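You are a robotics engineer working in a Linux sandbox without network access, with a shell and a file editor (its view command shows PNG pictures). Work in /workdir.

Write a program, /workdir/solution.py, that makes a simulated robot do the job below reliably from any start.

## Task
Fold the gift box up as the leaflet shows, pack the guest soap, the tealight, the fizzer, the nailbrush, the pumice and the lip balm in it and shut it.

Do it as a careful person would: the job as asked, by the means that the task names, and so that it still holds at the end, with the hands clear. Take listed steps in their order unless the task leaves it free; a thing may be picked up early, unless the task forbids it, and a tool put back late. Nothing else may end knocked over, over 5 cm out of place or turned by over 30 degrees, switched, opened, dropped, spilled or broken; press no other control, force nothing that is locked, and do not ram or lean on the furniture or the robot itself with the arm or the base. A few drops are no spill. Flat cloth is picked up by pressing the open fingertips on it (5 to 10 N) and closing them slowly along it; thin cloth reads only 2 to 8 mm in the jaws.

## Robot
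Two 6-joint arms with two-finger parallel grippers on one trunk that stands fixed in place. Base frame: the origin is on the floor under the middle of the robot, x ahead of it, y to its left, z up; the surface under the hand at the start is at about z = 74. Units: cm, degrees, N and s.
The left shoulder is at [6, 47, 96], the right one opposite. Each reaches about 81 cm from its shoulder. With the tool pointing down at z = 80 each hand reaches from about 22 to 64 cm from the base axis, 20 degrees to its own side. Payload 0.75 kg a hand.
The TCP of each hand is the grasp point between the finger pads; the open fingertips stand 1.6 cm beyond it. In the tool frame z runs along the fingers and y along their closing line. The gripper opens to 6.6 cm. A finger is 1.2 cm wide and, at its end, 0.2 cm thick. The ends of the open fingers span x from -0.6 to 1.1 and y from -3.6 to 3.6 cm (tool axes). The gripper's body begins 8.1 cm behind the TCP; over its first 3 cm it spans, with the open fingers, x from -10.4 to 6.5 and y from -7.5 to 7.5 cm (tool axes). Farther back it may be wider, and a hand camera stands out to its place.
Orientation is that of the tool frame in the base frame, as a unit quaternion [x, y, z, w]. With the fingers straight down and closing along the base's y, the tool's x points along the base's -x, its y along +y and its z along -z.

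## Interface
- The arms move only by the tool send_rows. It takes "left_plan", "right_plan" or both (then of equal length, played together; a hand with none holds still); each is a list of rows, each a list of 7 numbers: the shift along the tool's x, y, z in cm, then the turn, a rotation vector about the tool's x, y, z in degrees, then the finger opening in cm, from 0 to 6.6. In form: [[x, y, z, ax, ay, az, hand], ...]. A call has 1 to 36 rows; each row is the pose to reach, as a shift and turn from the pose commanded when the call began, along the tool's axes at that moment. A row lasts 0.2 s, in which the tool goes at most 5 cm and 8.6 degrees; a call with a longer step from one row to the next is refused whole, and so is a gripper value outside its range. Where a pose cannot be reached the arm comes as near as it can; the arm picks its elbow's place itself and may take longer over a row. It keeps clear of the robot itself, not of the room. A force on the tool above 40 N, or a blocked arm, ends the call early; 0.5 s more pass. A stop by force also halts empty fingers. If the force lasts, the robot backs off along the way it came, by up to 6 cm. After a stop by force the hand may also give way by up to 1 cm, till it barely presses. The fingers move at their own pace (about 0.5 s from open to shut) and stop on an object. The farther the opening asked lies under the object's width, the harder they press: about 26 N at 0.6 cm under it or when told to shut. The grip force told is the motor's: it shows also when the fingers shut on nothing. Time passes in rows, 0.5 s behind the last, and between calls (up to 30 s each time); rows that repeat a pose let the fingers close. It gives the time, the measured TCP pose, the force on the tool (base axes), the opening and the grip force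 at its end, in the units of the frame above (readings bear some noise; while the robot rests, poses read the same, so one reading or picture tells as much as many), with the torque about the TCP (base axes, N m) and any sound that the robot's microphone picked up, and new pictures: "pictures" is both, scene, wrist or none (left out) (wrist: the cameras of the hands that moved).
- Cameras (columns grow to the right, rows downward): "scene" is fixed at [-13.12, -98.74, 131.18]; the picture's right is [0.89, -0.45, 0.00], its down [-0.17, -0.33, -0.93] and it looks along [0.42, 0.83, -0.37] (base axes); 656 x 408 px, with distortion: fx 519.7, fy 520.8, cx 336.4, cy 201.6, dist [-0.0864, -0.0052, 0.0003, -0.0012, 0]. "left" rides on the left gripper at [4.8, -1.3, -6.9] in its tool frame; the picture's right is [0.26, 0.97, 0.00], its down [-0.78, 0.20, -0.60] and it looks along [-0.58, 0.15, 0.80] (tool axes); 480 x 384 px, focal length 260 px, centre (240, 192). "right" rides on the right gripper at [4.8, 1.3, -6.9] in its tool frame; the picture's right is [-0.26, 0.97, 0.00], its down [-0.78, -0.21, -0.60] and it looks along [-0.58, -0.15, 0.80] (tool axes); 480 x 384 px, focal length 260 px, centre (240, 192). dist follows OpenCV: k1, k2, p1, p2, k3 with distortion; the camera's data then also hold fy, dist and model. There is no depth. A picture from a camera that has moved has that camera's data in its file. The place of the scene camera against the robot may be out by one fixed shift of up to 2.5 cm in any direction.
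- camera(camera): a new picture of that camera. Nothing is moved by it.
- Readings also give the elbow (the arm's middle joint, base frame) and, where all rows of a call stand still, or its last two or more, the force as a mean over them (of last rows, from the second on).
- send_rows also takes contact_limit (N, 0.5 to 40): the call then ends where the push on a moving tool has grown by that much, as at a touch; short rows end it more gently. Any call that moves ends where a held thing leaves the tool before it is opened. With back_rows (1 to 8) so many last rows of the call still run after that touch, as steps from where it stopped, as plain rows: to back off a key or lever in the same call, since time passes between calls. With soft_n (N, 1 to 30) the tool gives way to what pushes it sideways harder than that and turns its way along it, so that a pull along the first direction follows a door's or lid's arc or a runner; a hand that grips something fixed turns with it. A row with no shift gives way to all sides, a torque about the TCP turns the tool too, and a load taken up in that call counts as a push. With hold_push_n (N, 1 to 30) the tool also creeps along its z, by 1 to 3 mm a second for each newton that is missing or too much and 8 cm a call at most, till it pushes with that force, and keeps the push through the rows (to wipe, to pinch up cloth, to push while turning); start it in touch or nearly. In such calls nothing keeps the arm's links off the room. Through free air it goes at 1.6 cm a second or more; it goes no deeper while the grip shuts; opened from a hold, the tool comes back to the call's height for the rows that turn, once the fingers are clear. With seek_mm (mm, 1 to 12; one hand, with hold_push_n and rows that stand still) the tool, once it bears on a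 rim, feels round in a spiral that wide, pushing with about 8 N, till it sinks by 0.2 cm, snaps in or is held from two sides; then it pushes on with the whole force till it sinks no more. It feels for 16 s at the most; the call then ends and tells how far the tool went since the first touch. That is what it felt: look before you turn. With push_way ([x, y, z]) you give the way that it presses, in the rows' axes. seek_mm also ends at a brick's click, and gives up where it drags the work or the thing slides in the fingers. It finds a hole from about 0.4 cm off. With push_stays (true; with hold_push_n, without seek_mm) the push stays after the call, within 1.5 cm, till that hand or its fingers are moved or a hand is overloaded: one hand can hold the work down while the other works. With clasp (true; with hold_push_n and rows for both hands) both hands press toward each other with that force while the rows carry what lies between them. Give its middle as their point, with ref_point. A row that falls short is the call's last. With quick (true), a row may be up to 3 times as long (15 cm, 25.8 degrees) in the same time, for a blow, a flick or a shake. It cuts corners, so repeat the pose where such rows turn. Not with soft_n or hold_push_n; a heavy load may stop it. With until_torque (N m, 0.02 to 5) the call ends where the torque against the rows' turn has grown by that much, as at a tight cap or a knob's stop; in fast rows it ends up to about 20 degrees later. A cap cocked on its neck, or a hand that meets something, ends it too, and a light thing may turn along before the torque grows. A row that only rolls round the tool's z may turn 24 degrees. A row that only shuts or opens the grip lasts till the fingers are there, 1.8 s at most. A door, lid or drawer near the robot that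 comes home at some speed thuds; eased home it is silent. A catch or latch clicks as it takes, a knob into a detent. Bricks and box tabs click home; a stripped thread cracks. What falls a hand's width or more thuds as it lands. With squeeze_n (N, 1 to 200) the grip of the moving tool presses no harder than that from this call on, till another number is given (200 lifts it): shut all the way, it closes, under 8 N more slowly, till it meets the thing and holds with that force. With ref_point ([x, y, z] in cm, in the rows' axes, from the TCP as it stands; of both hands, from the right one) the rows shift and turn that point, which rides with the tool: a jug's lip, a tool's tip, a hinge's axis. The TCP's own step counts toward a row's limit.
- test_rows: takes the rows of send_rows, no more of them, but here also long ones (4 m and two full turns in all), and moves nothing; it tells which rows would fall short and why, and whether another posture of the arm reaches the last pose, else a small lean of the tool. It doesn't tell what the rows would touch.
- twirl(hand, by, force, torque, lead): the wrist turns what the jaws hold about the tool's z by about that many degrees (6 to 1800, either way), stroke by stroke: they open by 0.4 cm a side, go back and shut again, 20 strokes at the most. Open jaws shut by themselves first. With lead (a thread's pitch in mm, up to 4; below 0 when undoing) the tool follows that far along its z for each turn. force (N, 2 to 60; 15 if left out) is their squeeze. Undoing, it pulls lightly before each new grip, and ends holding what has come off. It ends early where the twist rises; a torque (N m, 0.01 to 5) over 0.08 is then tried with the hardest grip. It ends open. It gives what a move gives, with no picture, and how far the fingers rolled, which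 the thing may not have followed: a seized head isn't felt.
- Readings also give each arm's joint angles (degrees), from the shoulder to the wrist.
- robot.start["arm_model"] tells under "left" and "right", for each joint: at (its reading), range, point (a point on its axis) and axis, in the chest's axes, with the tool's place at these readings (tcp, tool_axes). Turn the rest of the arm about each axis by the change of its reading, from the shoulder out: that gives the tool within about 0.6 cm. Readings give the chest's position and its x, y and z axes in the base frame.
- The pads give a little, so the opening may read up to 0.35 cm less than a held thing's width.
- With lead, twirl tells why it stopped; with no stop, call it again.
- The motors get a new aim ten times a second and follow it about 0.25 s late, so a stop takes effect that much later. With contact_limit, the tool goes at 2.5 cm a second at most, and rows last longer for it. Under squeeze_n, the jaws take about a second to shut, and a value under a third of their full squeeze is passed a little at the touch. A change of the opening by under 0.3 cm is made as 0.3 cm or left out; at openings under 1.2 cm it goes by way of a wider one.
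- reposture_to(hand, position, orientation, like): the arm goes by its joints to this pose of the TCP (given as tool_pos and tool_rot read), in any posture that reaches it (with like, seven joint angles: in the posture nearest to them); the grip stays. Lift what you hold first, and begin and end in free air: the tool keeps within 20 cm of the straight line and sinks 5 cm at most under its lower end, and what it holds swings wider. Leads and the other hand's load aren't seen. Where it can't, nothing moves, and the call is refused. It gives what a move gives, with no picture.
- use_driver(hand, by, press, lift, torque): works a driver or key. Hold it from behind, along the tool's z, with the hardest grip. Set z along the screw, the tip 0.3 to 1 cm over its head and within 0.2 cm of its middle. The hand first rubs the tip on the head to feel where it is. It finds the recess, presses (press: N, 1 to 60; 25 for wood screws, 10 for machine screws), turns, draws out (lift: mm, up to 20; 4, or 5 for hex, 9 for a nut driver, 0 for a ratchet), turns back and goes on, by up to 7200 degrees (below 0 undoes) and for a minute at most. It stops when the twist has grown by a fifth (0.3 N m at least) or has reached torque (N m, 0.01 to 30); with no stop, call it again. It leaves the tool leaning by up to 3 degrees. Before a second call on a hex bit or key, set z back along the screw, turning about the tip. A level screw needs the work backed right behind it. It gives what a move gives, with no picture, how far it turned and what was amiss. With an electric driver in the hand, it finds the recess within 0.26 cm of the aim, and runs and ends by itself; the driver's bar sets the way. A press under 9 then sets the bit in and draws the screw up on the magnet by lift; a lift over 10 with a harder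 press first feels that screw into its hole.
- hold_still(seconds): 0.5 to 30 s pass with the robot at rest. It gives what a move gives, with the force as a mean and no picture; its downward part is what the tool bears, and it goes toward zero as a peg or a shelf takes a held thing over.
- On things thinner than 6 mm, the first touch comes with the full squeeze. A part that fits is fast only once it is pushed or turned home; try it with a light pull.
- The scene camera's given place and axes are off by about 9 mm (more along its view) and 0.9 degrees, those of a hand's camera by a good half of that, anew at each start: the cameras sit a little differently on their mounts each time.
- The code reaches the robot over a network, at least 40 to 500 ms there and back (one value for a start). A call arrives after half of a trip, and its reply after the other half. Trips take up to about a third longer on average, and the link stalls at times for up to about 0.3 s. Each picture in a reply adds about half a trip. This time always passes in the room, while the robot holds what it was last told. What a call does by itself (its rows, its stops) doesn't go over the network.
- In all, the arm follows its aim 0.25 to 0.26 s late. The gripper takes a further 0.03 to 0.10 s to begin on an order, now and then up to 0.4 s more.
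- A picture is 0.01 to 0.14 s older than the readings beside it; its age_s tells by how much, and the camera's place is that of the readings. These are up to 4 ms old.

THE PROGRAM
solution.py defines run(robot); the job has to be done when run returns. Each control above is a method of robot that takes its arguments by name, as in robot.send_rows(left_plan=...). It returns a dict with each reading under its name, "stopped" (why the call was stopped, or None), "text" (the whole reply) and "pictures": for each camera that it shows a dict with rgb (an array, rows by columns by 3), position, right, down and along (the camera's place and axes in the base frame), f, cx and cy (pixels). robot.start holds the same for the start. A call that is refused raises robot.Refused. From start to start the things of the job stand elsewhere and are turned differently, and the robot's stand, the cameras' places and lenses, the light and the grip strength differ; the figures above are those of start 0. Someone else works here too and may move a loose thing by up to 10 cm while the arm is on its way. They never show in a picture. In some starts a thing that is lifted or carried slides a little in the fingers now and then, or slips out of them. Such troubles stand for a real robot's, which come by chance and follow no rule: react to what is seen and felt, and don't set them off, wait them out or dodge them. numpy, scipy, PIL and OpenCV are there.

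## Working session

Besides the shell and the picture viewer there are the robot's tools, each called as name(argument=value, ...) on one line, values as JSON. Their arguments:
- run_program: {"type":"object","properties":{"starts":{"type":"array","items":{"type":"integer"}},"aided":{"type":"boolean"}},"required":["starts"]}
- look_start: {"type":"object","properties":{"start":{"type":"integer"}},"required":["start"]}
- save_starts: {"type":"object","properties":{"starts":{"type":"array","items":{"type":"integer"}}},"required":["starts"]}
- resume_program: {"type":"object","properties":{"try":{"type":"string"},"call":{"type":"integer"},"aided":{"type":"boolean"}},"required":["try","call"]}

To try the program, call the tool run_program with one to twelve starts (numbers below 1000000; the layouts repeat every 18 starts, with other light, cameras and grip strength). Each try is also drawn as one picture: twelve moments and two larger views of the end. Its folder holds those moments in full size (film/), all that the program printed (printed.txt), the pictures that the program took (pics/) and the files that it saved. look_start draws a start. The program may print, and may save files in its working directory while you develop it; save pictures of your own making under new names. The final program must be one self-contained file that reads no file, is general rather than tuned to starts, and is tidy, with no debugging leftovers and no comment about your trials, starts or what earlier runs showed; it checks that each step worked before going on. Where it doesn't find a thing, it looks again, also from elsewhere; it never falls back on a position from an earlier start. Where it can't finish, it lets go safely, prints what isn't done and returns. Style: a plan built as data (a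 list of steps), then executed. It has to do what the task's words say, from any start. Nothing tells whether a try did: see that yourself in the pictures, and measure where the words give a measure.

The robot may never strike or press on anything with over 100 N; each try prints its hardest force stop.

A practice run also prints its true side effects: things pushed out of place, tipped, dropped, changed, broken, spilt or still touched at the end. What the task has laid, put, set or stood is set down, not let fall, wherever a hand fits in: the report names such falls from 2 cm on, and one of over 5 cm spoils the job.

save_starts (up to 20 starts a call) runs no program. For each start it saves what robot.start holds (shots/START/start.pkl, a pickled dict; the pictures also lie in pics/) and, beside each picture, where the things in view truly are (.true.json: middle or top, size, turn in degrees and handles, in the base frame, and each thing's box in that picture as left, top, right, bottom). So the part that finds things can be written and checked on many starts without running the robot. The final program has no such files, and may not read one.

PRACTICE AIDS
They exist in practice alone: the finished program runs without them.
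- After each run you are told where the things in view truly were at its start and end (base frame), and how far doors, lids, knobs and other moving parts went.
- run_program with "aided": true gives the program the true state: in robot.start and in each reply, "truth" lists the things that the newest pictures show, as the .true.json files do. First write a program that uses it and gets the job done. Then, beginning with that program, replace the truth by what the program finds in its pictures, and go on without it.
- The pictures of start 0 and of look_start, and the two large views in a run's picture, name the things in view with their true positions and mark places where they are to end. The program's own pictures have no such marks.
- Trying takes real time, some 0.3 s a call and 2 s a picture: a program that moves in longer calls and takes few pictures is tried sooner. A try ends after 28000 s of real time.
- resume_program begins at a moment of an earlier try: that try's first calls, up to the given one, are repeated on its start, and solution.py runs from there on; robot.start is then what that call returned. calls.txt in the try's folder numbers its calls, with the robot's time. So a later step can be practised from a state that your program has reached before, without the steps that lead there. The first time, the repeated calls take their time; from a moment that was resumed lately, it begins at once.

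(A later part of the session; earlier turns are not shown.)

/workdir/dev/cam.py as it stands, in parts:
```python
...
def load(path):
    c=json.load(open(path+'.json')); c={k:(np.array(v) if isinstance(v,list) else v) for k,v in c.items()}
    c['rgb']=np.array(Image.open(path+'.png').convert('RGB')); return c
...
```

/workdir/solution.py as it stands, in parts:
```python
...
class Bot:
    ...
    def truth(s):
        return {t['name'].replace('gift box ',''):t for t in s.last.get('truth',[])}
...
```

```bash
mkdir -p /workdir/src && cd /workdir && cat > src/a_geom.py <<'EOF'
import numpy as np
import cv2
from scipy.ndimage import map_coordinates
from scipy.spatial.transform import Rotation

TABLE = 74.0
UP = np.array([0.0, 0.0, 1.0])


class Failed(Exception):
    """A step could not be done."""


# ---------------------------------------------------------------- geometry

def vec(*parts):
    return np.array(parts, float)


def unit(v):
    v = np.asarray(v, float)
    return v / np.linalg.norm(v)


def cos(angle):
    return np.cos(np.radians(angle))


def sin(angle):
    return np.sin(np.radians(angle))


def heading(v):
    return float(np.degrees(np.arctan2(v[1], v[0])))


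def wrap(angle):
    return (angle + 180.0) % 360.0 - 180.0


def rot_x(a):
    c, s = cos(a), sin(a)
    return np.array([[1, 0, 0], [0, c, -s], [0, s, c]])


def rot_y(a):
    c, s = cos(a), sin(a)
    return np.array([[c, 0, s], [0, 1, 0], [-s, 0, c]])


def rot_z(a):
    c, s = cos(a), sin(a)
    return np.array([[c, -s, 0], [s, c, 0], [0, 0, 1]])


def turn(v):
    """The matrix of a rotation vector in degrees."""
    x, y, z = v
    angle = (x * x + y * y + z * z) ** 0.5
    if angle < 1e-9:
        return np.eye(3)
    k = np.array([[0, -z, y], [z, 0, -x], [-y, x, 0]]) / angle
    return np.eye(3) + sin(angle) * k + (1 - cos(angle)) * (k @ k)


def turn_vector(rot):
    return Rotation.from_matrix(rot).as_rotvec(degrees=True)


def tool_axes(along, back):
    """The tool's axes from the way its fingers point and the side that its camera is on."""
    z = unit(along)
    x = unit(back - z * (back @ z))
    return np.column_stack([x, np.cross(z, x), z])


def leaning(azimuth, lean, roll):
    """Fingers that point down but for a lean toward an azimuth; at no roll the camera is under them."""
    return rot_z(azimuth) @ rot_y(180 - lean) @ rot_z(roll)


def solve(residuals, start, spread, rounds=4):
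    """Robust Gauss-Newton with a prior; start is (guess, mean). Gives the values and their covariance."""
    guess, mean = start
    x = np.array(guess, float)
    for _ in range(rounds):
        r = residuals(x)
        jac = np.column_stack([(residuals(x + step) - r) / 1e-3 for step in np.diag(spread * 1e-3)])
        weight = 1 / (1 + (r * residuals.sharpness) ** 2)
        normal = jac.T @ (jac * weight[:, None]) + np.eye(len(x))
        x = x - spread * np.linalg.solve(normal, jac.T @ (weight * r) + (x - mean) / spread)
    return x, np.linalg.inv(normal) * np.outer(spread, spread)

EOF
python3 - <<'EOF'
s=open('/workdir/src/a_geom.py').read()
i=s.index('def solve(')
s=s[:i]+'''def solve(residuals, guess, mean, spread, noise, reach, rounds=3):
    """Gauss-Newton with a prior, in which residuals beyond reach count less. Gives values and covariance."""
    x = np.array(guess, float)
    for _ in range(rounds):
        r = residuals(x)
        jac = np.column_stack([(residuals(x + step) - r) / 1e-3 for step in np.diag(spread * 1e-3)])
        weight = 1 / (1 + (r / reach) ** 2) / noise ** 2
        normal = jac.T @ (jac * weight[:, None]) + np.eye(len(x))
        x = x - spread * np.linalg.solve(normal, jac.T @ (weight * r) + (x - mean) / spread)
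    return x, np.linalg.inv(normal) * np.outer(spread, spread)

'''
open('/workdir/src/a_geom.py','w').write(s)
EOF
cat > src/b_arm.py <<'EOF'

# ---------------------------------------------------------------- the arms

UPPER_ARM = vec(6, 0, 30)
FOREARM = 30.0
WRIST_TO_TCP = 20.0
TIP = vec(0.4, 0, 1.6)
WIDE_OPEN = 6.6
JOINT_RANGE = np.array([[-170, 170], [-100, 66], [19, 172], [-168, 168], [10, 120], [-168, 168]])
JOINT_FRICTION = vec(0.27, 0.74, 0.48, 0.25, 0.13, 0.35)
JOINT_SAG = vec(0, 1.6, 0.53, 0.48, 0.3, 0)
# Joint offsets, shift and tilt of the shoulder, shift and turn of the camera on its mount.
CALIBRATION_SPREAD = vec(1.5, 1.5, 1.5, 4, 3, 4, 0.8, 0.8, 0.8, 0.5, 0.5, 0.5, 0.5, 0.6, 0.4, 0.4, 0.4)


class Arm:
    """An arm's kinematics, its calibration and what it was last told. Poses are those of the fingertips."""

    def __init__(self, name, reply):
        self.name = name
        self.sign = 1 if name == "right" else -1
        self.shoulder = vec(6, -47 * self.sign, 96)
        self.calibration = np.zeros(len(CALIBRATION_SPREAD))
        self.opening = WIDE_OPEN
        self.read(reply)
        self.take_up()

    def read(self, reply):
        self.joints = np.array(reply[self.name + "_joint angles"], float)[[0, 1, 3, 4, 5, 6]]
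        self.gap = float(reply[self.name + "_opening"])
        self.force = np.array(reply[self.name + "_wrist_force"], float)

    def take_up(self):
        """Go on from the readings, where the command is not known."""
        self.aim = self.joints.copy()
        self.drag = np.zeros(6)
        self.command = self.nominal(self.joints)[:2]
        self.known = False

    def nominal(self, q):
        """TCP, tool axes, elbow and wrist of the ideal arm."""
        upper = rot_z(self.sign * q[0]) @ rot_y(q[1])
        elbow = self.shoulder + upper @ UPPER_ARM
        fore = upper @ rot_y(q[2])
        wrist = elbow + FOREARM * fore[:, 2]
        rot = fore @ rot_z(self.sign * q[3]) @ rot_y(q[4]) @ rot_z(self.sign * q[5])
        return wrist + WRIST_TO_TCP * rot[:, 2], rot, elbow, wrist

    def pose(self, q=None, calibration=None):
        """Where the fingertips truly are at these readings."""
        c = self.calibration if calibration is None else calibration
        tcp, rot, _, _ = self.nominal((self.joints if q is None else q) + c[:6])
        tilt = turn((c[9], c[10], 0))
        return self.shoulder + c[6:9] + tilt @ (tcp + rot @ TIP - self.shoulder), tilt @ rot

    @property
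    def goal(self):
        return self.pose(self.aim)

    def mount(self, calibration=None):
        """The camera's place and axes, from the fingertips."""
        c = self.calibration if calibration is None else calibration
        s = self.sign
        axes = np.array([[-0.2565 * s, -0.775, -0.5775], [0.9665, -0.2058 * s, -0.1531 * s], [0, -0.5975, 0.8019]])
        return vec(4.8, 1.3 * s, -6.9) - TIP + c[11:14], turn(c[14:17]) @ axes

    def camera(self, q, calibration=None):
        tip, rot = self.pose(q, calibration)
        place, axes = self.mount(calibration)
        return tip + rot @ place, rot @ axes

    def reach(self, tips, rots):
        """The readings at which the fingertips have these poses, and how far inside its range each lies."""
        c = self.calibration
        tilt = turn((c[9], c[10], 0))
        rots = tilt.T @ np.asarray(rots)
        wrist = (np.asarray(tips) - self.shoulder - c[6:9]) @ tilt - rots @ (TIP + WRIST_TO_TCP * UP)
        upper = np.linalg.norm(UPPER_ARM)
        crank = np.arctan2(UPPER_ARM[0], UPPER_ARM[2])
        stretch = (np.sum(wrist ** 2, -1) - upper ** 2 - FOREARM ** 2) / (2 * upper * FOREARM)
        bend = np.arccos(np.clip(stretch, -1, 1))
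        azimuth = np.arctan2(wrist[..., 1], wrist[..., 0])
        rise = (np.arctan2(np.hypot(wrist[..., 0], wrist[..., 1]), wrist[..., 2])
                - np.arctan2(FOREARM * np.sin(bend), upper + FOREARM * np.cos(bend)))
        ca, sa, cp, sp = np.cos(azimuth), np.sin(azimuth), np.cos(rise + bend), np.sin(rise + bend)
        fore = np.stack([np.stack([ca * cp, sa * cp, -sp], -1), np.stack([-sa, ca, 0 * ca], -1),
                         np.stack([ca * sp, sa * sp, cp], -1)], -2)
        m = fore @ rots
        q = np.degrees(np.stack([self.sign * azimuth, rise - crank, bend + crank,
                                 self.sign * np.arctan2(m[..., 1, 2], m[..., 0, 2]),
                                 np.arccos(np.clip(m[..., 2, 2], -1, 1)),
                                 self.sign * np.arctan2(m[..., 2, 1], -m[..., 2, 0])], -1)) - c[:6]
        margin = np.minimum(q - JOINT_RANGE[:, 0], JOINT_RANGE[:, 1] - q).min(-1)
        return q, margin - 100 * np.maximum(stretch - 1, 0)

    def sag(self, q):
        """How far the weight of the arm turns each joint past its command."""
        _, rot, elbow, wrist = self.nominal(q)
        base = rot_z(self.sign * q[0])
        fore = base @ rot_y(q[1] + q[2])
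        hand = 9 * rot[:, 2]

        def moment(axis, lever):
            return lever[0] * axis[1] - lever[1] * axis[0]

        beyond_elbow = 1.3 * (wrist - elbow) + 0.9 * hand
        return JOINT_SAG * vec(0, moment(base[:, 1], 2.1 * (elbow - self.shoulder) + beyond_elbow) / 100,
                               moment(base[:, 1], beyond_elbow) / 50,
                               self.sign * moment(fore[:, 2], hand) / 9,
                               moment((fore @ rot_z(self.sign * q[3]))[:, 1], hand) / 9, 0)

    def order(self, q):
        """Aim at these readings: the command makes up for sag and for friction the way each joint turns."""
        self.drag = np.clip(self.drag + (q - self.aim) / (0.3 * JOINT_FRICTION), -1, 1)
        self.aim = q
        self.command = self.nominal(q - self.sag(q) + JOINT_FRICTION * self.drag)[:2]
        return self.command

EOF
cat > src/c_hands.py <<'EOF'

def between(a, b, count):
    """Poses from just after a up to b, along a straight line."""
    spin = turn_vector(a[1].T @ b[1])
    return [(a[0] + (b[0] - a[0]) * t, a[1] @ turn(spin * t)) for t in np.arange(1, count + 1) / count]


class Hands:
    """Plays paths of both arms as rows and keeps the last reply."""

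    def __init__(self, robot):
        self.robot = robot
        self.reply = robot.start
        self.left, self.right = self.arms = [Arm(name, robot.start) for name in ("left", "right")]

    def other(self, arm):
        return self.left if arm is self.right else self.right

    def take(self, reply):
        self.reply = reply
        for arm in self.arms:
            arm.read(reply)

    def anchor(self, arm):
        """Make the arm's command known by giving it outright; the hand has to be in free air."""
        if arm.known:
            return
        tcp, rot = arm.order(arm.aim)
        like = np.insert(arm.aim, 2, 0)
        self.take(self.robot.reposture_to(hand=arm.name, position=tcp.tolist(), like=like.tolist(),
                                          orientation=Rotation.from_matrix(rot).as_quat().tolist()))
        arm.known = True

    def line(self, arm, poses, speed, start=None):
        """Rows (readings, opening) through poses (tip, axes[, opening]) at a speed in cm a second."""
        rows = []
        last, opening = (arm.goal, arm.opening) if start is None else (arm.pose(start[0]), start[1])
        for pose in poses:
            count = int(np.ceil(max(np.linalg.norm(pose[0] - last[0]) / min(0.2 * speed, 2.5),
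                                    np.linalg.norm(turn_vector(last[1].T @ pose[1])) / 5, 1) - 1e-6))
            steps = between(last, pose, count)
            q, margin = arm.reach([s[0] for s in steps], [s[1] for s in steps])
            if margin.min() < -4:
                raise Failed("the %s arm can't reach %s" % (arm.name, np.round(pose[0], 1)))
            opening = pose[2] if len(pose) > 2 else opening
            rows += [(joints, opening) for joints in q]
            last = pose
        return rows

    def swing(self, arm, q, opening, start=None):
        """Rows that take the joints evenly to these readings."""
        begin = arm.aim if start is None else start[0]
        poses = [arm.nominal(begin + (q - begin) * t)[:2] for t in np.linspace(0, 1, 7)]
        pace = max(max(np.linalg.norm(b[0] - a[0]) / 4.5, np.linalg.norm(turn_vector(a[1].T @ b[1])) / 13)
                   for a, b in zip(poses, poses[1:]))
        count = int(np.ceil(max(6 * pace, np.abs(q - begin).max() / 14, 1)))
        return [(begin + (q - begin) * t, opening) for t in np.arange(1, count + 1) / count]

    def play(self, plans, rest=0, **options):
        """Play the rows of one or both arms together; rest adds still rows. Says whether all were played."""
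        plans = {arm: rows for arm, rows in plans.items() if rows}
        if not plans:
            return True
        length = max(map(len, plans.values())) + rest
        plans = {arm: rows + rows[-1:] * (length - len(rows)) for arm, rows in plans.items()}
        pictures = options.pop("pictures", None)
        for first in range(0, length, 36):
            call = dict(options)
            if pictures and first + 36 >= length:
                call["pictures"] = pictures
            for arm, rows in plans.items():
                last = tcp, rot = arm.command
                call[arm.name + "_plan"] = plan = []
                for q, opening in rows[first:first + 36]:
                    now = arm.order(q)
                    if (np.linalg.norm(now[0] - last[0]) > 4.9
                            or np.linalg.norm(turn_vector(last[1].T @ now[1])) > 8.4):
                        call["quick"] = True
                    plan.append([*map(float, rot.T @ (now[0] - tcp)), *map(float, turn_vector(rot.T @ now[1])),
                                 float(np.clip(opening, 0, WIDE_OPEN))])
                    last, arm.opening = now, opening
            self.take(self.robot.send_rows(**call))
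            if self.reply["stopped"] or "out of reach" in self.reply["text"]:
                for arm in plans:
                    arm.take_up()
                return False
        return True

    def move(self, arm, poses, speed=8.0, **options):
        return self.play({arm: self.line(arm, poses, speed)}, **options)

    def view(self, arm):
        """What the arm's camera sees now."""
        picture = self.reply.get("pictures", {}).get(arm.name)
        if picture is None:
            picture = self.robot.camera(camera=arm.name)["pictures"][arm.name]
        return View(picture, arm)

EOF
cat > src/d_view.py <<'EOF'

# ---------------------------------------------------------------- pictures

class View:
    """A picture with its camera, and which of its pixels are card and which are robot."""

    def __init__(self, picture, arm=None):
        self.arm = arm
        self.rgb = np.asarray(picture["rgb"])
        self.focal = vec(picture["f"], picture.get("fy", picture["f"]))
        self.centre = vec(picture["cx"], picture["cy"])
        self.dist = picture.get("dist")
        if arm is None:
            self.camera = (np.array(picture["position"], float),
                           np.column_stack([picture[k] for k in ("right", "down", "along")]))
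        else:
            self.joints, self.gap = arm.joints.copy(), arm.gap
            self.camera = arm.camera(self.joints)
        colour = self.rgb.astype(np.float32)
        self.chroma = (colour[..., 1] + colour[..., 2]) / 2 - colour[..., 0]
        self.value = colour.max(2)
        self.card = self.chroma > 0.25 * (self.value + 8)
        dark = cv2.morphologyEx(((self.value < 78) & ~self.card).astype(np.uint8), cv2.MORPH_OPEN, np.ones((7, 7)))
        self.hidden = cv2.dilate(dark, np.ones((7, 7))) > 0

    def project(self, points, camera=None):
        place, axes = camera or self.camera
        local = (points - place) @ axes
        flat = local[..., :2] / np.maximum(local[..., 2:], 1e-2)
        if self.dist is not None:
            r2 = np.minimum(np.sum(flat ** 2, -1, keepdims=True), 1.5)
            flat = flat * (1 + self.dist[0] * r2 + self.dist[1] * r2 ** 2)
        return self.centre + self.focal * flat

    def lookup(self, image, pixels, outside=0.0):
        return map_coordinates(image.astype(np.float32), [pixels[..., 1] - 0.5, pixels[..., 0] - 0.5],
                               order=1, cval=outside)

    def across(self, points, outward, along, camera=None):
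        """The pixels of edge points and the picture's directions square to the edge and out of it."""
        pixels = self.project(points, camera)
        tangent = self.project(points + 0.02 * along, camera) - pixels
        normal = np.column_stack([tangent[:, 1], -tangent[:, 0]])
        normal /= np.linalg.norm(normal, axis=1, keepdims=True) + 1e-9
        side = np.sum(normal * (self.project(points + 0.02 * outward, camera) - pixels), 1)
        return pixels, normal * np.where(side < 0, -1, 1)[:, None]

    def card_edges(self, pixels, normals, window):
        """Where the card ends along each normal, nearest to the pixel: which were found, and their offsets."""
        steps = np.arange(-window - 3, window + 3.01, 0.5)
        ray = pixels[:, None] + normals[:, None] * steps[None, :, None]
        card = self.lookup(self.card, ray) >= 0.5
        free = self.lookup(self.hidden, ray, 1.0) < 0.1
        edge = card[:, 6:-7] & ~card[:, 7:-6] & card[:, :-13] & ~card[:, 12:-1] & free[:, 12:-1] & free[:, 7:-6]
        nearest = np.where(edge, np.abs(steps[6:-7]), 1e3).argmin(1)
        profile = np.take_along_axis(self.lookup(self.chroma, ray), nearest[:, None] + np.arange(13), 1)
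        share = np.clip(profile / np.maximum(profile[:, :2].mean(1, keepdims=True), 1), 0, 1)
        return edge.any(1), steps[nearest] - 0.25 + 0.5 * share.sum(1)

EOF
cat > src/e_blank.py <<'EOF'

# ---------------------------------------------------------------- the flat blank and the calibration

CARD = 0.3
# Half the outline in the box's own axes: x across the box, y toward the lid.
OUTLINE = [[(0, -17.4), (3.2, -17.4)], [(3.4, -17.7), (6.4, -17.7)], [(6.6, -17.4), (8.64, -17.4), (8.82, -12.11)],
           [(9.35, -12.99), (12.8, -12.99), (13.7, -11.0), (13.7, -7.07)], [(13.89, -7.07), (13.89, 7.07)],
           [(13.7, 7.07), (13.7, 10.4), (12.7, 12.35), (9.35, 12.35)],
           [(9.6, 12.87), (10.68, 13.72), (11.65, 15.03), (12.6, 16.85), (12.62, 23.62), (8.72, 25.22)],
           [(8.2, 25.9), (7.12, 29.8), (0, 29.8)]]
GRID_CORNER = vec(-10, -75)
GRID_SIZE = 130, 150


def outline_samples():
    """Points on the blank's outline, with the ways out of it and along it."""
    samples = []
    for chain in OUTLINE:
        for a, b in zip(np.array(chain), np.array(chain[1:])):
            length = np.linalg.norm(b - a)
            t = (b - a) / length
            for s in np.linspace(0.25, length - 0.25, max(2, int(length / 0.5))):
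                for m in (1, -1):
                    samples.append([(m * (a[0] + t[0] * s), a[1] + t[1] * s, CARD), (m * t[1], -t[0], 0),
                                    (m * t[0], t[1], 0)])
    return np.array(samples).transpose(1, 0, 2)


def finger_samples():
    """Points on the outline of the open fingers, from the fingertips, with the ways out of it and along it."""
    samples = []
    for m in (1, -1):
        for a, b, out, count in (((0.87, 3.56, 1.6), (1.63, 5.04, -2), (1, 0, 0.3), 12),
                                 ((-0.07, 3.27, 1.6), (0.87, 3.27, 1.6), (0, -1, 0), 6),
                                 ((-1.68, 3.71, -3), (-0.07, 3.27, 1.6), (0, -1, 0), 12)):
            a, b, out = (np.array(v) * (1, m, 1) for v in (a, b, out))
            samples += [(a + (b - a) * t - TIP, out, b - a) for t in np.linspace(0.15, 0.85, count)]
    return np.array(samples).transpose(1, 0, 2)


BLANK_EDGE = outline_samples()
FINGER_EDGE = finger_samples()


def on_table(place, points):
    """Points of the box's axes in the base frame; place is its x, y and turn."""
    return points @ rot_z(place[2]).T + (place[0], place[1], TABLE)


def card_map(view):
    """The table from above, a cell a centimetre: 1 where the view shows card, -1 where it shows none."""
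    x, y = np.meshgrid(*(np.arange(n) for n in GRID_SIZE), indexing="ij")
    pixels = view.project(np.dstack([x + GRID_CORNER[0], y + GRID_CORNER[1], np.full(x.shape, TABLE)]))
    return view.lookup(np.where(view.card, 1.0, np.where(view.hidden, 0.0, -1.0)), pixels)


def match_blank(evidence, near, shift, spin):
    """The blank's place that best covers the card in a map, within a shift and a spin of another."""
    half = np.concatenate(OUTLINE)
    polygon = np.concatenate([half, half[::-1] * (-1, 1)])
    best = -np.inf, None
    for angle in near[2] + np.arange(-spin, spin + 0.1, 3):
        mask = np.zeros((65, 65), np.uint8)
        corners = (polygon @ rot_z(angle)[:2, :2].T + 32)[:, ::-1]
        cv2.fillPoly(mask, [np.round(corners * 16).astype(np.int32)], 255, cv2.LINE_AA, 4)
        score = cv2.matchTemplate(evidence, cv2.erode(mask, np.ones((2, 2))) / np.float32(255), cv2.TM_CCORR)
        x, y = np.meshgrid(*(np.arange(n) + 31.5 + c for n, c in zip(score.shape, GRID_CORNER)), indexing="ij")
        away = np.hypot(x - near[0], y - near[1]) / shift
        score = np.where(away > 1, -np.inf, score - 4 * away ** 2 - 4 * ((angle - near[2]) / spin) ** 2)
        k = np.unravel_index(score.argmax(), score.shape)
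        if score[k] > best[0]:
            best = score[k], vec(x[k], y[k], wrap(angle))
    return best


def trace_blank(view, place):
    """Fit the blank's outline to one picture. Gives the share of it that fits and the edge points found."""
    points, outward, along = BLANK_EDGE
    origin = rot_z(place[2]).T @ (view.camera[0] - (place[0], place[1], TABLE)), rot_z(place[2]).T @ view.camera[1]
    pivot = origin[0] + origin[1][:, 2] * origin[0][2] / max(-origin[1][2, 2], 0.5)

    def camera(x):
        return pivot + turn(x[3:]) @ (origin[0] - pivot) + x[:3], turn(x[3:]) @ origin[1]

    x = np.zeros(6)
    for window in (30, 22, 15, 10, 6, 4, 3):
        pixels, normals = view.across(points, outward, along, camera(x))
        found, offset = view.card_edges(pixels, normals, window)
        if found.sum() < 20:
            return 0.0, None
        target = (pixels + normals * offset[:, None])[found]

        def miss(values):
            return np.sum((view.project(points[found], camera(values)) - target) * normals[found], 1)

        x, _ = solve(miss, x, 0, vec(2, 2, 1.5, 5, 5, 5), 2.0, window / 5)
    good = np.abs(miss(x)) < 1.0
    in_sight = np.all([view.lookup(view.hidden, pixels + k * normals, 1.0) < 0.1 for k in (-4, 4)], 0)
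    return good.sum() / max(in_sight.sum(), 40), (points[found][good], target[good], normals[found][good])


def trace_fingers(views):
    """The edge points of the open fingers in an arm's pictures, or None."""
    view, arm = views[0], views[0].arm
    green = np.mean([v.rgb[..., 1] for v in views], 0)
    points, outward, along = FINGER_EDGE
    place, axes = arm.mount()
    best = 0, None
    for guess in [vec(0, 0, 0)] + [vec(x, y, 0) for x in (-0.6, 0.6) for y in (-0.5, 0.5)]:
        x = guess
        for window in (40, 30, 20, 10, 6, 4):
            pixels, normals = view.across(points, outward, along, (place + x, axes))
            steps = np.arange(-window, window + 0.01, 0.5)
            level = view.lookup(green, pixels[:, None] + normals[:, None] * steps[None, :, None], 50.0)
            rise = (level[:, 4:] - level[:, :-4]) * (level[:, :-4] < 90)
            peak = np.clip(rise.argmax(1), 2, rise.shape[1] - 3)
            weight = np.maximum(np.take_along_axis(rise, peak[:, None] + np.arange(-2, 3), 1), 1e-3)
            target = pixels + normals * (steps[peak + 2] + weight @ np.arange(-1, 1.1, 0.5) / weight.sum(1))[:, None]
            found = weight.max(1) > 20

            def miss(values):
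                return np.sum((view.project(points, (place + values, axes)) - target) * normals, 1) * found

            x, _ = solve(miss, x, 0, vec(0.6, 0.6, 0.6), 1.0, window / 6)
        good = found & (np.abs(miss(x)) < 1.0)
        if good.sum() > best[0]:
            best = good.sum(), (points[good], target[good], normals[good])
    return best[1] if best[0] > 0.6 * len(points) else None


def adjust(arms, place, traced, fingers):
    """Fit both arms' calibration and the blank's place to all traced pictures. Gives the place and each miss."""
    size = len(CALIBRATION_SPREAD)

    def misses(x):
        own = dict(zip(arms, x[3:].reshape(-1, size)))
        parts = [np.sum((view.project(on_table(x, points), view.arm.camera(view.joints, own[view.arm])) - target)
                        * normals, 1) for view, (points, target, normals) in traced]
        return parts + [2 * np.sum((view.project(points, view.arm.mount(own[view.arm])) - target) * normals, 1)
                        for view, (points, target, normals) in fingers]

    x = np.concatenate([place] + [arm.calibration for arm in arms])
    mean = np.concatenate([place, np.zeros(size * len(arms))])
    spread = np.concatenate([vec(10, 10, 20)] + [CALIBRATION_SPREAD] * len(arms))
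    for reach in (40, 10, 3):
        x, _ = solve(lambda values: np.concatenate(misses(values)), x, mean, spread, 4.0, reach, 2)
    for arm, values in zip(arms, x[3:].reshape(-1, size)):
        arm.calibration = values
    return x[:3], [float(np.sqrt(np.mean(part ** 2))) for part in misses(x)[:len(traced)]]

EOF
cat > dev/t9.py <<'EOF'
import glob,pickle,json,time
exec(''.join(open(f).read() for f in sorted(glob.glob('src/[a-e]_*.py'))))
np.set_printoptions(suppress=True,linewidth=200,precision=2)
for i in range(18):
    d=pickle.load(open(f'shots/{i}/start.pkl','rb')); T=json.load(open(f'shots/{i}/pics/000_scene.true.json'))['things'][0]
    arms=[Arm(n,d) for n in ('left','right')]
    views=[View(d['pictures']['scene'])]+[View(d['pictures'][a.name],a) for a in arms]
    t=time.time(); ev=sum(card_map(v) for v in views)
    res=[match_blank(ev,vec(42,0,a),30,60) for a in (0,180)]
    print(i,T['centre'][:2],T['yaw'],[(round(r[0]),r[1]) for r in res],round(time.time()-t,2),[None if (f:=trace_fingers([v])) is None else len(f[0]) for v in views[1:]])
EOF
python3 dev/t9.py | sed 's/array//g; s/  */ /g'
```

```text
0 [42.5, 11.0] 179.0 [(1610, ([43.5, -2.5, 3. ])), (1663, ([ 43.5, 9.5, -180. ]))] 0.05 [58, 60]
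1 [49.9, -15.3] 14.0 [(1935, ([ 51.5, -15.5, 18. ])), (1906, ([ 48.5, -4.5, -168. ]))] 0.05 [51, 47]
2 [44.0, -4.9] 172.0 [(2222, ([ 40.5, -17.5, -12. ])), (2313, ([ 43.5, -5.5, 171. ]))] 0.04 [60, 60]
3 [42.8, 4.8] 164.0 [(1902, ([ 38.5, -3.5, -18. ])), (1936, ([ 42.5, 6.5, 159. ]))] 0.04 [60, 59]
4 [48.7, -5.1] -174.0 [(1906, ([ 50.5, -14.5, 12. ])), (1947, ([ 48.5, -5.5, -174. ]))] 0.04 [60, 55]
5 [35.9, 0.7] -166.0 [(1967, ([40.5, -9.5, 12. ])), (2025, ([ 37.5, 2.5, -165. ]))] 0.04 [60, 59]
6 [43.5, -3.2] 159.0 [(1995, ([ 36.5, -14.5, -21. ])), (2031, ([ 41.5, -3.5, 159. ]))] 0.04 [59, 55]
7 [42.9, -10.2] -169.0 [(1940, ([ 46.5, -19.5, 12. ])), (1980, ([ 44.5, -8.5, -168. ]))] 0.04 [58, 59]
8 [37.6, 5.9] 166.0 [(2197, ([ 33.5, -5.5, -15. ])), (2222, ([ 35.5, 6.5, 168. ]))] 0.04 [60, 58]
9 [44.5, -4.4] 3.0 [(2507, ([44.5, -2.5, 3. ])), (2379, ([ 44.5, 8.5, -180. ]))] 0.04 [59, 59]
10 [33.7, -1.3] -160.0 [(1662, ([ 35.5, -13.5, 24. ])), (1690, ([ 29.5, -2.5, -156. ]))] 0.04 [60, 60]
11 [40.6, -0.1] -154.0 [(2012, ([47.5, -7.5, 27. ])), (2017, ([ 42.5, 3.5, -153. ]))] 0.04 [60, 57]
12 [43.9, 0.7] 27.0 [(2221, ([43.5, 2.5, 27. ])), (2140, ([ 38.5, 12.5, -156. ]))] 0.04 [None, 60]
13 [47.9, 3.4] 160.0 [(1752, ([ 45.5, -10.5, -18. ])), (1793, ([ 49.5, 0.5, 162. ]))] 0.04 [58, 57]
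14 [45.6, 9.4] 164.0 [(2223, ([ 42.5, -2.5, -12. ])), (2246, ([ 44.5, 9.5, 162. ]))] 0.04 [60, 59]
15 [39.7, 0.5] 155.0 [(2182, ([ 33.5, -11.5, -27. ])), (2237, ([ 39.5, -0.5, 156. ]))] 0.04 [57, 60]
16 [42.5, -7.0] -145.0 [(2015, ([ 48.5, -15.5, 36. ])), (2067, ([ 41.5, -5.5, -144. ]))] 0.04 [57, 55]
17 [41.2, 0.0] 38.0 [(1685, ([39.5, 2.5, 39. ])), (1637, ([ 31.5, 11.5, -141. ]))] 0.04 [44, 46]
```

```bash
cd /workdir && cat > src/f_survey.py <<'EOF'

HAND_CORNERS = np.array([(x, y, z) for x, y in ((-10.8, 2.5), (-10.8, -2.5), (6.1, 2.5), (6.1, -2.5), (-2, 7.5), (2, 7.5),
                                                (-2, -7.5), (2, -7.5)) for z in (-9.7, -13)] + [(0, 3.5, 0), (0, -3.5, 0)])


def survey_postures(arm, place, count):
    """Well spread postures, on the arm's own side, from which its camera sees much of the blank's outline."""
    rng = np.random.default_rng(0)
    middle = on_table(place, vec(0, 6, 0))
    tries = 1500
    tips = middle + rng.uniform((-14, 8, 9), (6, 22, 22), (tries, 3)) * (1, -arm.sign, 1)
    rots = np.array([leaning(arm.sign * a, b, c) for a, b, c in rng.uniform((-10, 0, -180), (130, 55, 180), (tries, 3))])
    q, margin = arm.reach(tips, rots)
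    corners = tips[:, None] + HAND_CORNERS @ rots.transpose(0, 2, 1)
    fit = ((margin > 8) & (corners[..., 2].min(1) > TABLE + 7) & (corners[..., 0].min(1) > 21)
           & (corners[..., 0].max(1) < 54) & ((-arm.sign * (corners[..., 1] - middle[1])).min(1) > 5))
    outline = on_table(place, BLANK_EDGE[0])
    useful = []
    for joints in q[fit]:
        position, axes = arm.camera(joints)
        local = (outline - position) @ axes
        u, v = (local[:, :2] / np.maximum(local[:, 2:], 1e-2)).T
        seen = (np.abs(u) < 0.85) & (v > -0.68) & (v < np.where(np.abs(u) < 0.25, 0.6, -0.25)) & (local[:, 2] < 42)
        useful.append(seen.sum())
    q = q[fit][np.argsort(useful)[::-1][:max(fit.sum() // 3, 3 * count)]]
    chosen = [q[0]]
    while len(chosen) < count:
        apart = np.linalg.norm((q[:, None] - np.array(chosen)) / vec(12, 12, 20, 18, 14, 70), axis=2).min(1)
        chosen.append(q[apart.argmax()])
    return sorted(chosen, key=lambda joints: joints[5])


def survey(hands):
    """Find the flat blank and calibrate both arms and their cameras on it. Gives the blank's place."""
    start = hands.robot.start["pictures"]
    evidence = sum(card_map(view) for view in [View(start["scene"])] + [View(start[a.name], a) for a in hands.arms])
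    places = [match_blank(evidence, vec(42, 0, angle), 30, 60)[1] for angle in (0, 180)]
    postures = {arm: survey_postures(arm, places[0], 7) for arm in hands.arms}
    for arm in hands.arms:
        hands.anchor(arm)
    views = []
    for k in range(7):
        hands.play({arm: hands.swing(arm, postures[arm][k], WIDE_OPEN) for arm in hands.arms}, 2, pictures="wrist")
        views += [hands.view(arm) for arm in hands.arms]
    maps = [card_map(view) for view in views]
    options = []
    for place in places:
        traces = [trace_blank(view, match_blank(m, place, 9, 15)[1]) for view, m in zip(views, maps)]
        options.append((sum(share for share, _ in traces), place, traces))
        print('survey', place, np.round([share for share, _ in traces], 2))
    _, place, traces = max(options, key=lambda option: option[0])
    traced = [(view, edge) for view, (share, edge) in zip(views, traces) if share > 0.6]
    fingers = [(views[k], trace_fingers(views[k::2])) for k in (0, 1)]
    place, misses = adjust(hands.arms, place, traced, [f for f in fingers if f[1] is not None])
    print('adjusted', place, np.round(misses, 2))
    for arm in hands.arms:
        print(arm.name, arm.calibration.round(2))
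    return place

EOF
cat > dev/harness.py <<'EOF'

import pickle, base64, zlib, time
np.set_printoptions(suppress=True, linewidth=200, precision=2)
class Rec:
    """records every call"""
    def __init__(s, robot, n0=0):
        s.robot=robot; s.start=robot.start; s.Refused=robot.Refused; s.log=[]; s.n=n0; s.truth={}; s.fresh={}; s.hands=None
        s.eat(robot.start)
    def eat(s, r):
        if r.get('truth') and r.get('pictures'):
            s.fresh={t['name'].replace('gift box ',''):t for t in r['truth']}; s.truth.update(s.fresh)
    def __getattr__(s, k):
        f=getattr(s.robot,k)
        def g(**kw):
            r=f(**kw); s.n+=1; s.eat(r)
            e=dict(n=s.n,call=k,kw=kw,reply={a:b for a,b in r.items() if a!='pictures'},pics=list(r.get('pictures',{})))
            if s.hands is not None: e['arms']={a.name:dict(aim=a.aim.copy(),cal=a.calibration.copy(),drag=a.drag.copy()) for a in s.hands.arms}
            s.log.append(e)
            if r.get('stopped') or 'out of reach' in r.get('text','') or 'sound' in r.get('text',''):
                print('  !!',s.n,r.get('stopped'),[l for l in r['text'].split('\n') if 'reach' in l or 'sound' in l])
            return r
        return g
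    def save(s): pickle.dump(s.log,open('log.pkl','wb'))
    def angles(s):
        ab=lambda k:''.join(w[0] for w in k.split()).upper() if ' ' in k else k
        b=s.fresh.get('gift box',{})
        return ' '.join('%s=%.0f'%(ab(k),t['now']) for k,t in sorted(s.fresh.items()) if 'now' in t)+' box %s %s tilt %s'%(b.get('centre'),b.get('yaw'),b.get('tilt'))
def checkpoint(rec, hands, name, **more):
    st=dict(n=rec.n,arms=[dict(a.__dict__) for a in hands.arms],**more)
    pickle.dump(st,open('ck_%s.pkl'%name,'wb')); print('checkpoint',name,'call',rec.n,'t',hands.reply.get('time'))
def begin(robot):
    st=pickle.loads(zlib.decompress(base64.b64decode(STATE))) if STATE else None
    rec=Rec(robot,st['n'] if st else 0); hands=Hands(rec); rec.hands=hands
    if st:
        for a,d in zip(hands.arms,st['arms']): a.__dict__.update(d)
    return rec,hands,st
def show(hands,arm,tag=''):
    p,R=arm.pose(); g,G=arm.goal
    print(tag,hands.robot.n,arm.name[0],'goal',g.round(2),'err',(p-g).round(2),turn_vector(R@G.T).round(1),'dq',(arm.joints-arm.aim).round(1),'F',arm.force,'gap',arm.gap)
EOF
cat > dev/build.py <<'EOF'
# usage: build.py experiment.py [run checkpoint]
import sys,glob,base64,zlib,pickle
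src=''.join(open(f).read() for f in sorted(glob.glob('/workdir/src/*.py')))
state=''
if len(sys.argv)>2:
    raw=open(f'/workdir/runs/{sys.argv[2]}/ck_{sys.argv[3]}.pkl','rb').read(); state=base64.b64encode(zlib.compress(raw)).decode()
    print('resume call',pickle.loads(raw)['n'])
out=src+'\nSTATE=%r\n'%state+open('/workdir/dev/harness.py').read()+open(sys.argv[1]).read()
compile(out,'solution.py','exec'); open('/workdir/solution.py','w').write(out)
EOF
mkdir -p exp; cat > exp/e1.py <<'EOF'
def run(robot):
    rec,hands,st=begin(robot)
    try:
        place=survey(hands); print(rec.truth['gift box'])
        L,R=hands.arms
        for a in hands.arms: show(hands,a)
        checkpoint(rec,hands,'survey',place=place)
        # photograph the left hand with the right camera
        def q(a,p,r): 
            j,m=a.reach(p,r); print('margin',m,j); return j
        for roll,o in ((0,6.6),(90,0),(-90,6.6),(0,0)):
            hands.play({L:hands.swing(L,q(L,vec(38,8,86),leaning(-90,0,roll)),o),R:hands.swing(R,q(R,vec(38,-10,88),leaning(90,65,0)),6.6)},2,pictures='both')
            for a in hands.arms: show(hands,a)
    finally: rec.save()
EOF
python3 dev/build.py exp/e1.py; python3 - <<'EOF'
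exec(open('/workdir/solution.py').read())
import json
for i in (0,1,2,14):
    d=pickle.load(open(f'/workdir/shots/{i}/start.pkl','rb')); T=json.load(open(f'/workdir/shots/{i}/pics/000_scene.true.json'))['things'][0]
    for n in ('left','right'):
        a=Arm(n,d); t=time.time(); P=survey_postures(a,vec(*T['centre'][:2],T['yaw']),7)
        if i<2: print(np.c_[P,[a.pose(q)[0] for q in P]].round(),time.time()-t)
print(a.reach(*a.pose()),a.joints)
EOF
```

```text
[[  24.    2.  126.   51.   47. -155.   34.   21.   90.]
 [  30.    5.  142.  153.   21. -154.   40.   23.   87.]
 [  34.   26.   71.    3.   80. -137.   47.   19.   95.]
 [  39.    5.  120.  -23.   38. -116.   41.   25.   89.]
 [  37.    1.  131.   95.   23.   20.   36.   13.   94.]
 [  58.    5.  139. -110.   32.  114.   36.   19.   89.]
 [  24.   21.   97.   57.   47.  124.   48.   14.   94.]] 0.09723043441772461
[[  28.   22.  106.   61.   48. -159.   41.  -12.   88.]
 [  42.   12.  133.  159.   19. -156.   39.  -14.   86.]
 [  50.   25.   97.   -6.   21. -105.   43.   -4.   88.]
 [  64.   32.  103.  -77.   41.  -74.   41.   -7.   84.]
 [  39.   22.   80.   24.   78.   22.   36.  -11.   96.]
 [  38.    5.  121.   70.   21.   90.   39.  -12.   93.]
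 [  59.   -1.  125.  -68.   23.   98.   35.  -12.   95.]] 0.08258366584777832
[[  55.   39.   59.  -36.   64. -146.   50.    4.   95.]
 [  41.   40.   51.   29.   88. -143.   41.    4.   96.]
 [  41.   33.   98.   91.   24. -134.   45.    2.   85.]
 [  55.   24.  115. -112.   22.  -33.   43.    8.   86.]
 [  33.   22.   96.   53.   66.   24.   35.    9.   93.]
 [  51.   17.  114.   -5.   26.   30.   35.   12.   83.]
 [  51.   38.   53.    1.   85.  119.   40.    4.   94.]] 0.07418513298034668
[[  19.   28.  102.   55.   65. -158.   41.  -18.   85.]
 [  16.   10.  134.  123.   24. -150.   46.  -28.   87.]
 [  37.   -1.  118.  -28.   44.  -70.   42.  -29.   94.]
 [  37.    6.  137. -120.   21.    5.   44.  -27.   88.]
 [  22.    5.  114.   55.   34.  112.   46.  -20.   96.]
 [  33.   22.   76.   -2.   79.  146.   47.  -22.   96.]
 [  45.   -4.  138.  -64.   20.  157.   37.  -24.   89.]] 0.07119441032409668
(array([60. , 11.2, 73. ,  0. , 97. , 59.7]), np.float64(23.0)) [60.  11.2 73.   0.  97.  59.7]
```

```bash
cd /workdir && python3 - <<'EOF'
s=open('src/f_survey.py').read()
s=s.replace("fit = ((margin > 8) & ","fit = ((margin > 8) & (np.abs(q[:, 3]) < 70) & ")
i=s.index('HAND_CORNERS'); j=s.index('def survey_postures')
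hc=s[i:j]; s=s[:i]+s[j:]
open('src/f_survey.py','w').write(s)
s=open('src/c_hands.py').read()
i=s.index('    def swing('); j=s.index('    def play(')
s=s[:i]+'''    def swing(self, arm, q, opening, start=None, above=TABLE + 7):
        """Rows that take the joints evenly to these readings, with the shoulder raised to stay above a height."""
        begin = arm.aim if start is None else start[0]

        def lowest(joints):
            tip, rot = arm.pose(joints)
            return tip[2] + (HAND_CORNERS @ rot[2]).min()

        def course(t, lift):
            return begin + (q - begin) * t - vec(0, lift * np.sin(np.pi * t), 0, 0, 0, 0)

        times = np.linspace(0, 1, 9)
        above = min(above, lowest(begin), lowest(q)) - 0.1
        lift = next((k for k in range(0, 30, 2) if all(lowest(course(t, k)) > above for t in times)), 30)
        poses = [arm.nominal(course(t, lift))[:2] for t in times]
        pace = max(max(np.linalg.norm(b[0] - a[0]) / 4.5, np.linalg.norm(turn_vector(a[1].T @ b[1])) / 13)
                   for a, b in zip(poses, poses[1:]))
        count = int(np.ceil(max(8 * pace, np.abs(q - begin).max() / 14, 1)))
        return [(course(t, lift), opening) for t in np.arange(1, count + 1) / count]

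'''+s[j:]
open('src/c_hands.py','w').write('\n'+hc+s[1:])
EOF
python3 dev/build.py exp/e1.py
```

```text
(no output)
```

run_program(starts=[2], aided=true)

```text
start 2: the program ran to its end; ended at 48 s after 13 calls; force stops 0; side effects: none; picture: runs/005_start2/film.png
truly, at the start (base frame, cm): gift box middle [44.0, -4.9, 74.1], turned 172.0 degrees; guest soap middle [44.0, 30.3, 74.9], turned -146.0 degrees; gift box inside top [44.0, -5.1, 74.3], turned 172.0 degrees; tealight middle [43.7, 20.1, 74.8], turned 145.0 degrees; fizzer middle [55.6, 30.8, 74.9], turned -121.0 degrees; nailbrush middle [61.4, -27.0, 74.9], turned 167.0 degrees; pumice middle [54.0, -47.4, 74.9], turned -47.0 degrees; lip balm middle [44.0, -40.2, 74.9], turned 29.0 degrees; gift box right front ear middle [34.0, 6.6, 74.1], turned to -0.0 degrees (shut 90.0, open 0.0); gift box inner wall middle [46.1, 10.0, 74.1], turned to 0.0 degrees (shut 90.0, open 0.0); gift box wall top middle [45.8, 7.4, 74.1], turned to -0.0 degrees (shut 90.0, open 0.0); gift box front wall middle [45.4, 4.8, 74.1], turned to -0.0 degrees (shut 90.0, open 0.0); gift box right back ear middle [31.3, -12.9, 74.1], turned to 0.0 degrees (shut 90.0, open 0.0); gift box right side middle [32.6, -3.3, 74.1], turned to 0.0 degrees (shut 90.0, open 0.0); gift box right lid wing middle [30.9, -22.6, 74.1], turned to 0.0 degrees (shut 90.0, open 0.0); gift box back wall middle [42.7, -14.6, 74.1], turned to -0.0 degrees (shut 90.0, open 0.0)
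truly, at the end (base frame, cm): gift box middle [44.0, -4.9, 74.1], turned 172.0 degrees; guest soap middle [44.0, 30.3, 74.9], turned -146.0 degrees; gift box inside top [44.0, -5.1, 74.3], turned 172.0 degrees; tealight middle [43.7, 20.1, 74.8], turned 145.0 degrees; fizzer middle [55.6, 30.8, 74.9], turned -121.0 degrees; nailbrush middle [61.4, -27.0, 74.9], turned 167.0 degrees; pumice middle [54.0, -47.4, 74.9], turned -47.0 degrees; lip balm middle [44.0, -40.2, 74.9], turned 29.0 degrees; gift box right front ear middle [34.0, 6.6, 74.1], turned to -0.0 degrees (shut 90.0, open 0.0); gift box wall top middle [45.8, 7.4, 74.1], turned to -0.0 degrees (shut 90.0, open 0.0); gift box front wall middle [45.4, 4.8, 74.1], turned to -0.0 degrees (shut 90.0, open 0.0); gift box inner wall middle [46.1, 10.0, 74.1], turned to 0.0 degrees (shut 90.0, open 0.0); gift box back wall middle [42.7, -14.6, 74.1], turned to -0.0 degrees (shut 90.0, open 0.0); gift box right back ear middle [31.3, -12.9, 74.1], turned to 0.0 degrees (shut 90.0, open 0.0); gift box right side middle [32.6, -3.3, 74.1], turned to 0.0 degrees (shut 90.0, open 0.0); gift box lid middle [41.4, -23.8, 74.1], turned to 0.0 degrees (shut 90.0, open 0.0)
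truly, parts that move: gift box right front ear turns from 90 (shut) to 0 (open) degrees: -0 at the start, -0 to -0 on the way, -0 at the end; gift box inner wall turns from 90 (shut) to 0 (open) degrees: 0 at the start, 0 to 0 on the way, 0 at the end; gift box wall top turns from 90 (shut) to 0 (open) degrees: -0 at the start, -0 to -0 on the way, -0 at the end; gift box front wall turns from 90 (shut) to 0 (open) degrees: -0 at the start, -0 to -0 on the way, -0 at the end; gift box right back ear turns from 90 (shut) to 0 (open) degrees: 0 at the start, 0 to 0 on the way, 0 at the end; gift box right side turns from 90 (shut) to 0 (open) degrees: 0 at the start, 0 to 0 on the way, 0 at the end; gift box right lid wing turns from 90 (shut) to 0 (open) degrees: 0 at the start, 0 to 0 on the way, 0 at the end; gift box back wall turns from 90 (shut) to 0 (open) degrees: -0 at the start, -0 to -0 on the way, -0 at the end
0.46 0.34 0.46 0.2  0.38 0.36 0.31 0.21]
survey [ 43.5  -5.5 171. ] [0.98 0.28 0.97 1.01 0.94 0.99 0.92 0.98 0.56 1.   0.95 1.01 0.92 0.98]
adjusted [ 44.53  -4.84 172.66] [0.44 0.54 0.33 0.33 0.32 0.65 0.4  0.34 0.65 0.37 0.78 0.35]
left [-0.64 -0.12  0.02  0.09  1.6  -3.66  0.37 -0.1   0.21  0.29 -0.24  0.71 -0.24 -0.93 -0.01  0.38  0.18]
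right [ 1.49  0.18 -0.98 -3.98 -1.89 -3.59 -0.38  0.09  0.06 -0.21  0.31  0.02  0.52  0.4   0.24 -0.19  0.02]
{'name': 'gift box', 'centre': [44.0, -4.9, 74.1], 'size': [18.3, 14.8, 0.3], 'yaw': 172.0, 'tilt': 0, 'foot_top_z': [74.0, 74.3]}
 9 l goal [35.74 10.39 85.27] err [ 0.12  0.06 -0.04] [-0.1 -0.3  0.3] dq [-0.1 -0.1  0.2  0.2 -0.4 -0.3] F [ 8.2 -7.4 -4.1] gap 6.6
 9 r goal [ 41.33 -30.07  94.2 ] err [-0.01  0.06  0.08] [ 0.4 -0.1 -0.3] dq [ 0.1 -0.1  0.2  0.9 -0.1 -0.4] F [ 7.1  2.8 -0.6] gap 6.6
checkpoint survey call 9 t 29.6
margin 31.045521536279175 [ 51.73  34.95  74.09   0.29  69.38 -35.38]
margin 35.2712313397428 [  26.9    24.08  117.42   99.     55.08 -132.73]
 10 l goal [38.  8. 86.] err [-0.07  0.04 -0.09] [ 0.2  0.  -0.4] dq [ 0.1  0.   0.1 -0.1  0.  -0.3] F [-7.2  9.8  0.3] gap 6.6
 10 r goal [ 38. -10.  88.] err [ 0.01  0.04 -0.1 ] [-0.  -0.  -0.2] dq [ 0.1  0.1  0.1  0.4 -0.2 -0.3] F [-5.8 -3.2  3.5] gap 6.6
margin 32.152936710552495 [  51.8    33.85   76.06    0.3    68.52 -125.31]
margin 35.2712313397428 [  26.9    24.08  117.42   99.     55.08 -132.73]
 11 l goal [38.  8. 86.] err [ 0.15  0.03 -0.05] [ 0.2 -0.3  0.1] dq [ 0.   0.2 -0.2 -0.4 -0.   0.2] F [  9.4 -10.9  -1.9] gap 0.0
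 11 r goal [ 38. -10.  88.] err [ 0.05  0.11 -0.04] [ 0.2 -0.  -0.1] dq [ 0.1  0.2 -0.1  0.4  0.  -0.3] F [-5.  -2.3  4. ] gap 6.6
margin 31.15613748483318 [51.09 34.84 74.3   0.29 69.29 53.98]
margin 35.2712313397428 [  26.9    24.08  117.42   99.     55.08 -132.73]
 12 l goal [38.  8. 86.] err [ 0.01  0.08 -0.01] [ 0.2 -0.1 -0.1] dq [ 0.  -0.   0.1 -0.2  0.   0. ] F [-7.2  7.9 -0.1] gap 6.55
 12 r goal [ 38. -10.  88.] err [ 0.09  0.13 -0.07] [ 0.2 -0.  -0.1] dq [ 0.1  0.3 -0.2  0.4  0.  -0.3] F [-4.  -2.1  2.8] gap 6.6
margin 31.045521536279175 [ 51.73  34.95  74.09   0.29  69.38 -35.38]
margin 35.2712313397428 [  26.9    24.08  117.42   99.     55.08 -132.73]
 13 l goal [38.  8. 86.] err [ 0.07  0.04 -0.08] [ 0.3 -0.2 -0.2] dq [ 0.1  0.1 -0.1 -0.4  0.  -0. ] F [-3.5  5.6  0.3] gap 0.0
 13 r goal [ 38. -10.  88.] err [ 0.05  0.2  -0.05] [ 0.2 -0.  -0.1] dq [ 0.2  0.3 -0.2  0.5  0.  -0.3] F [-2.7 -2.2  2.8] gap 6.6
```

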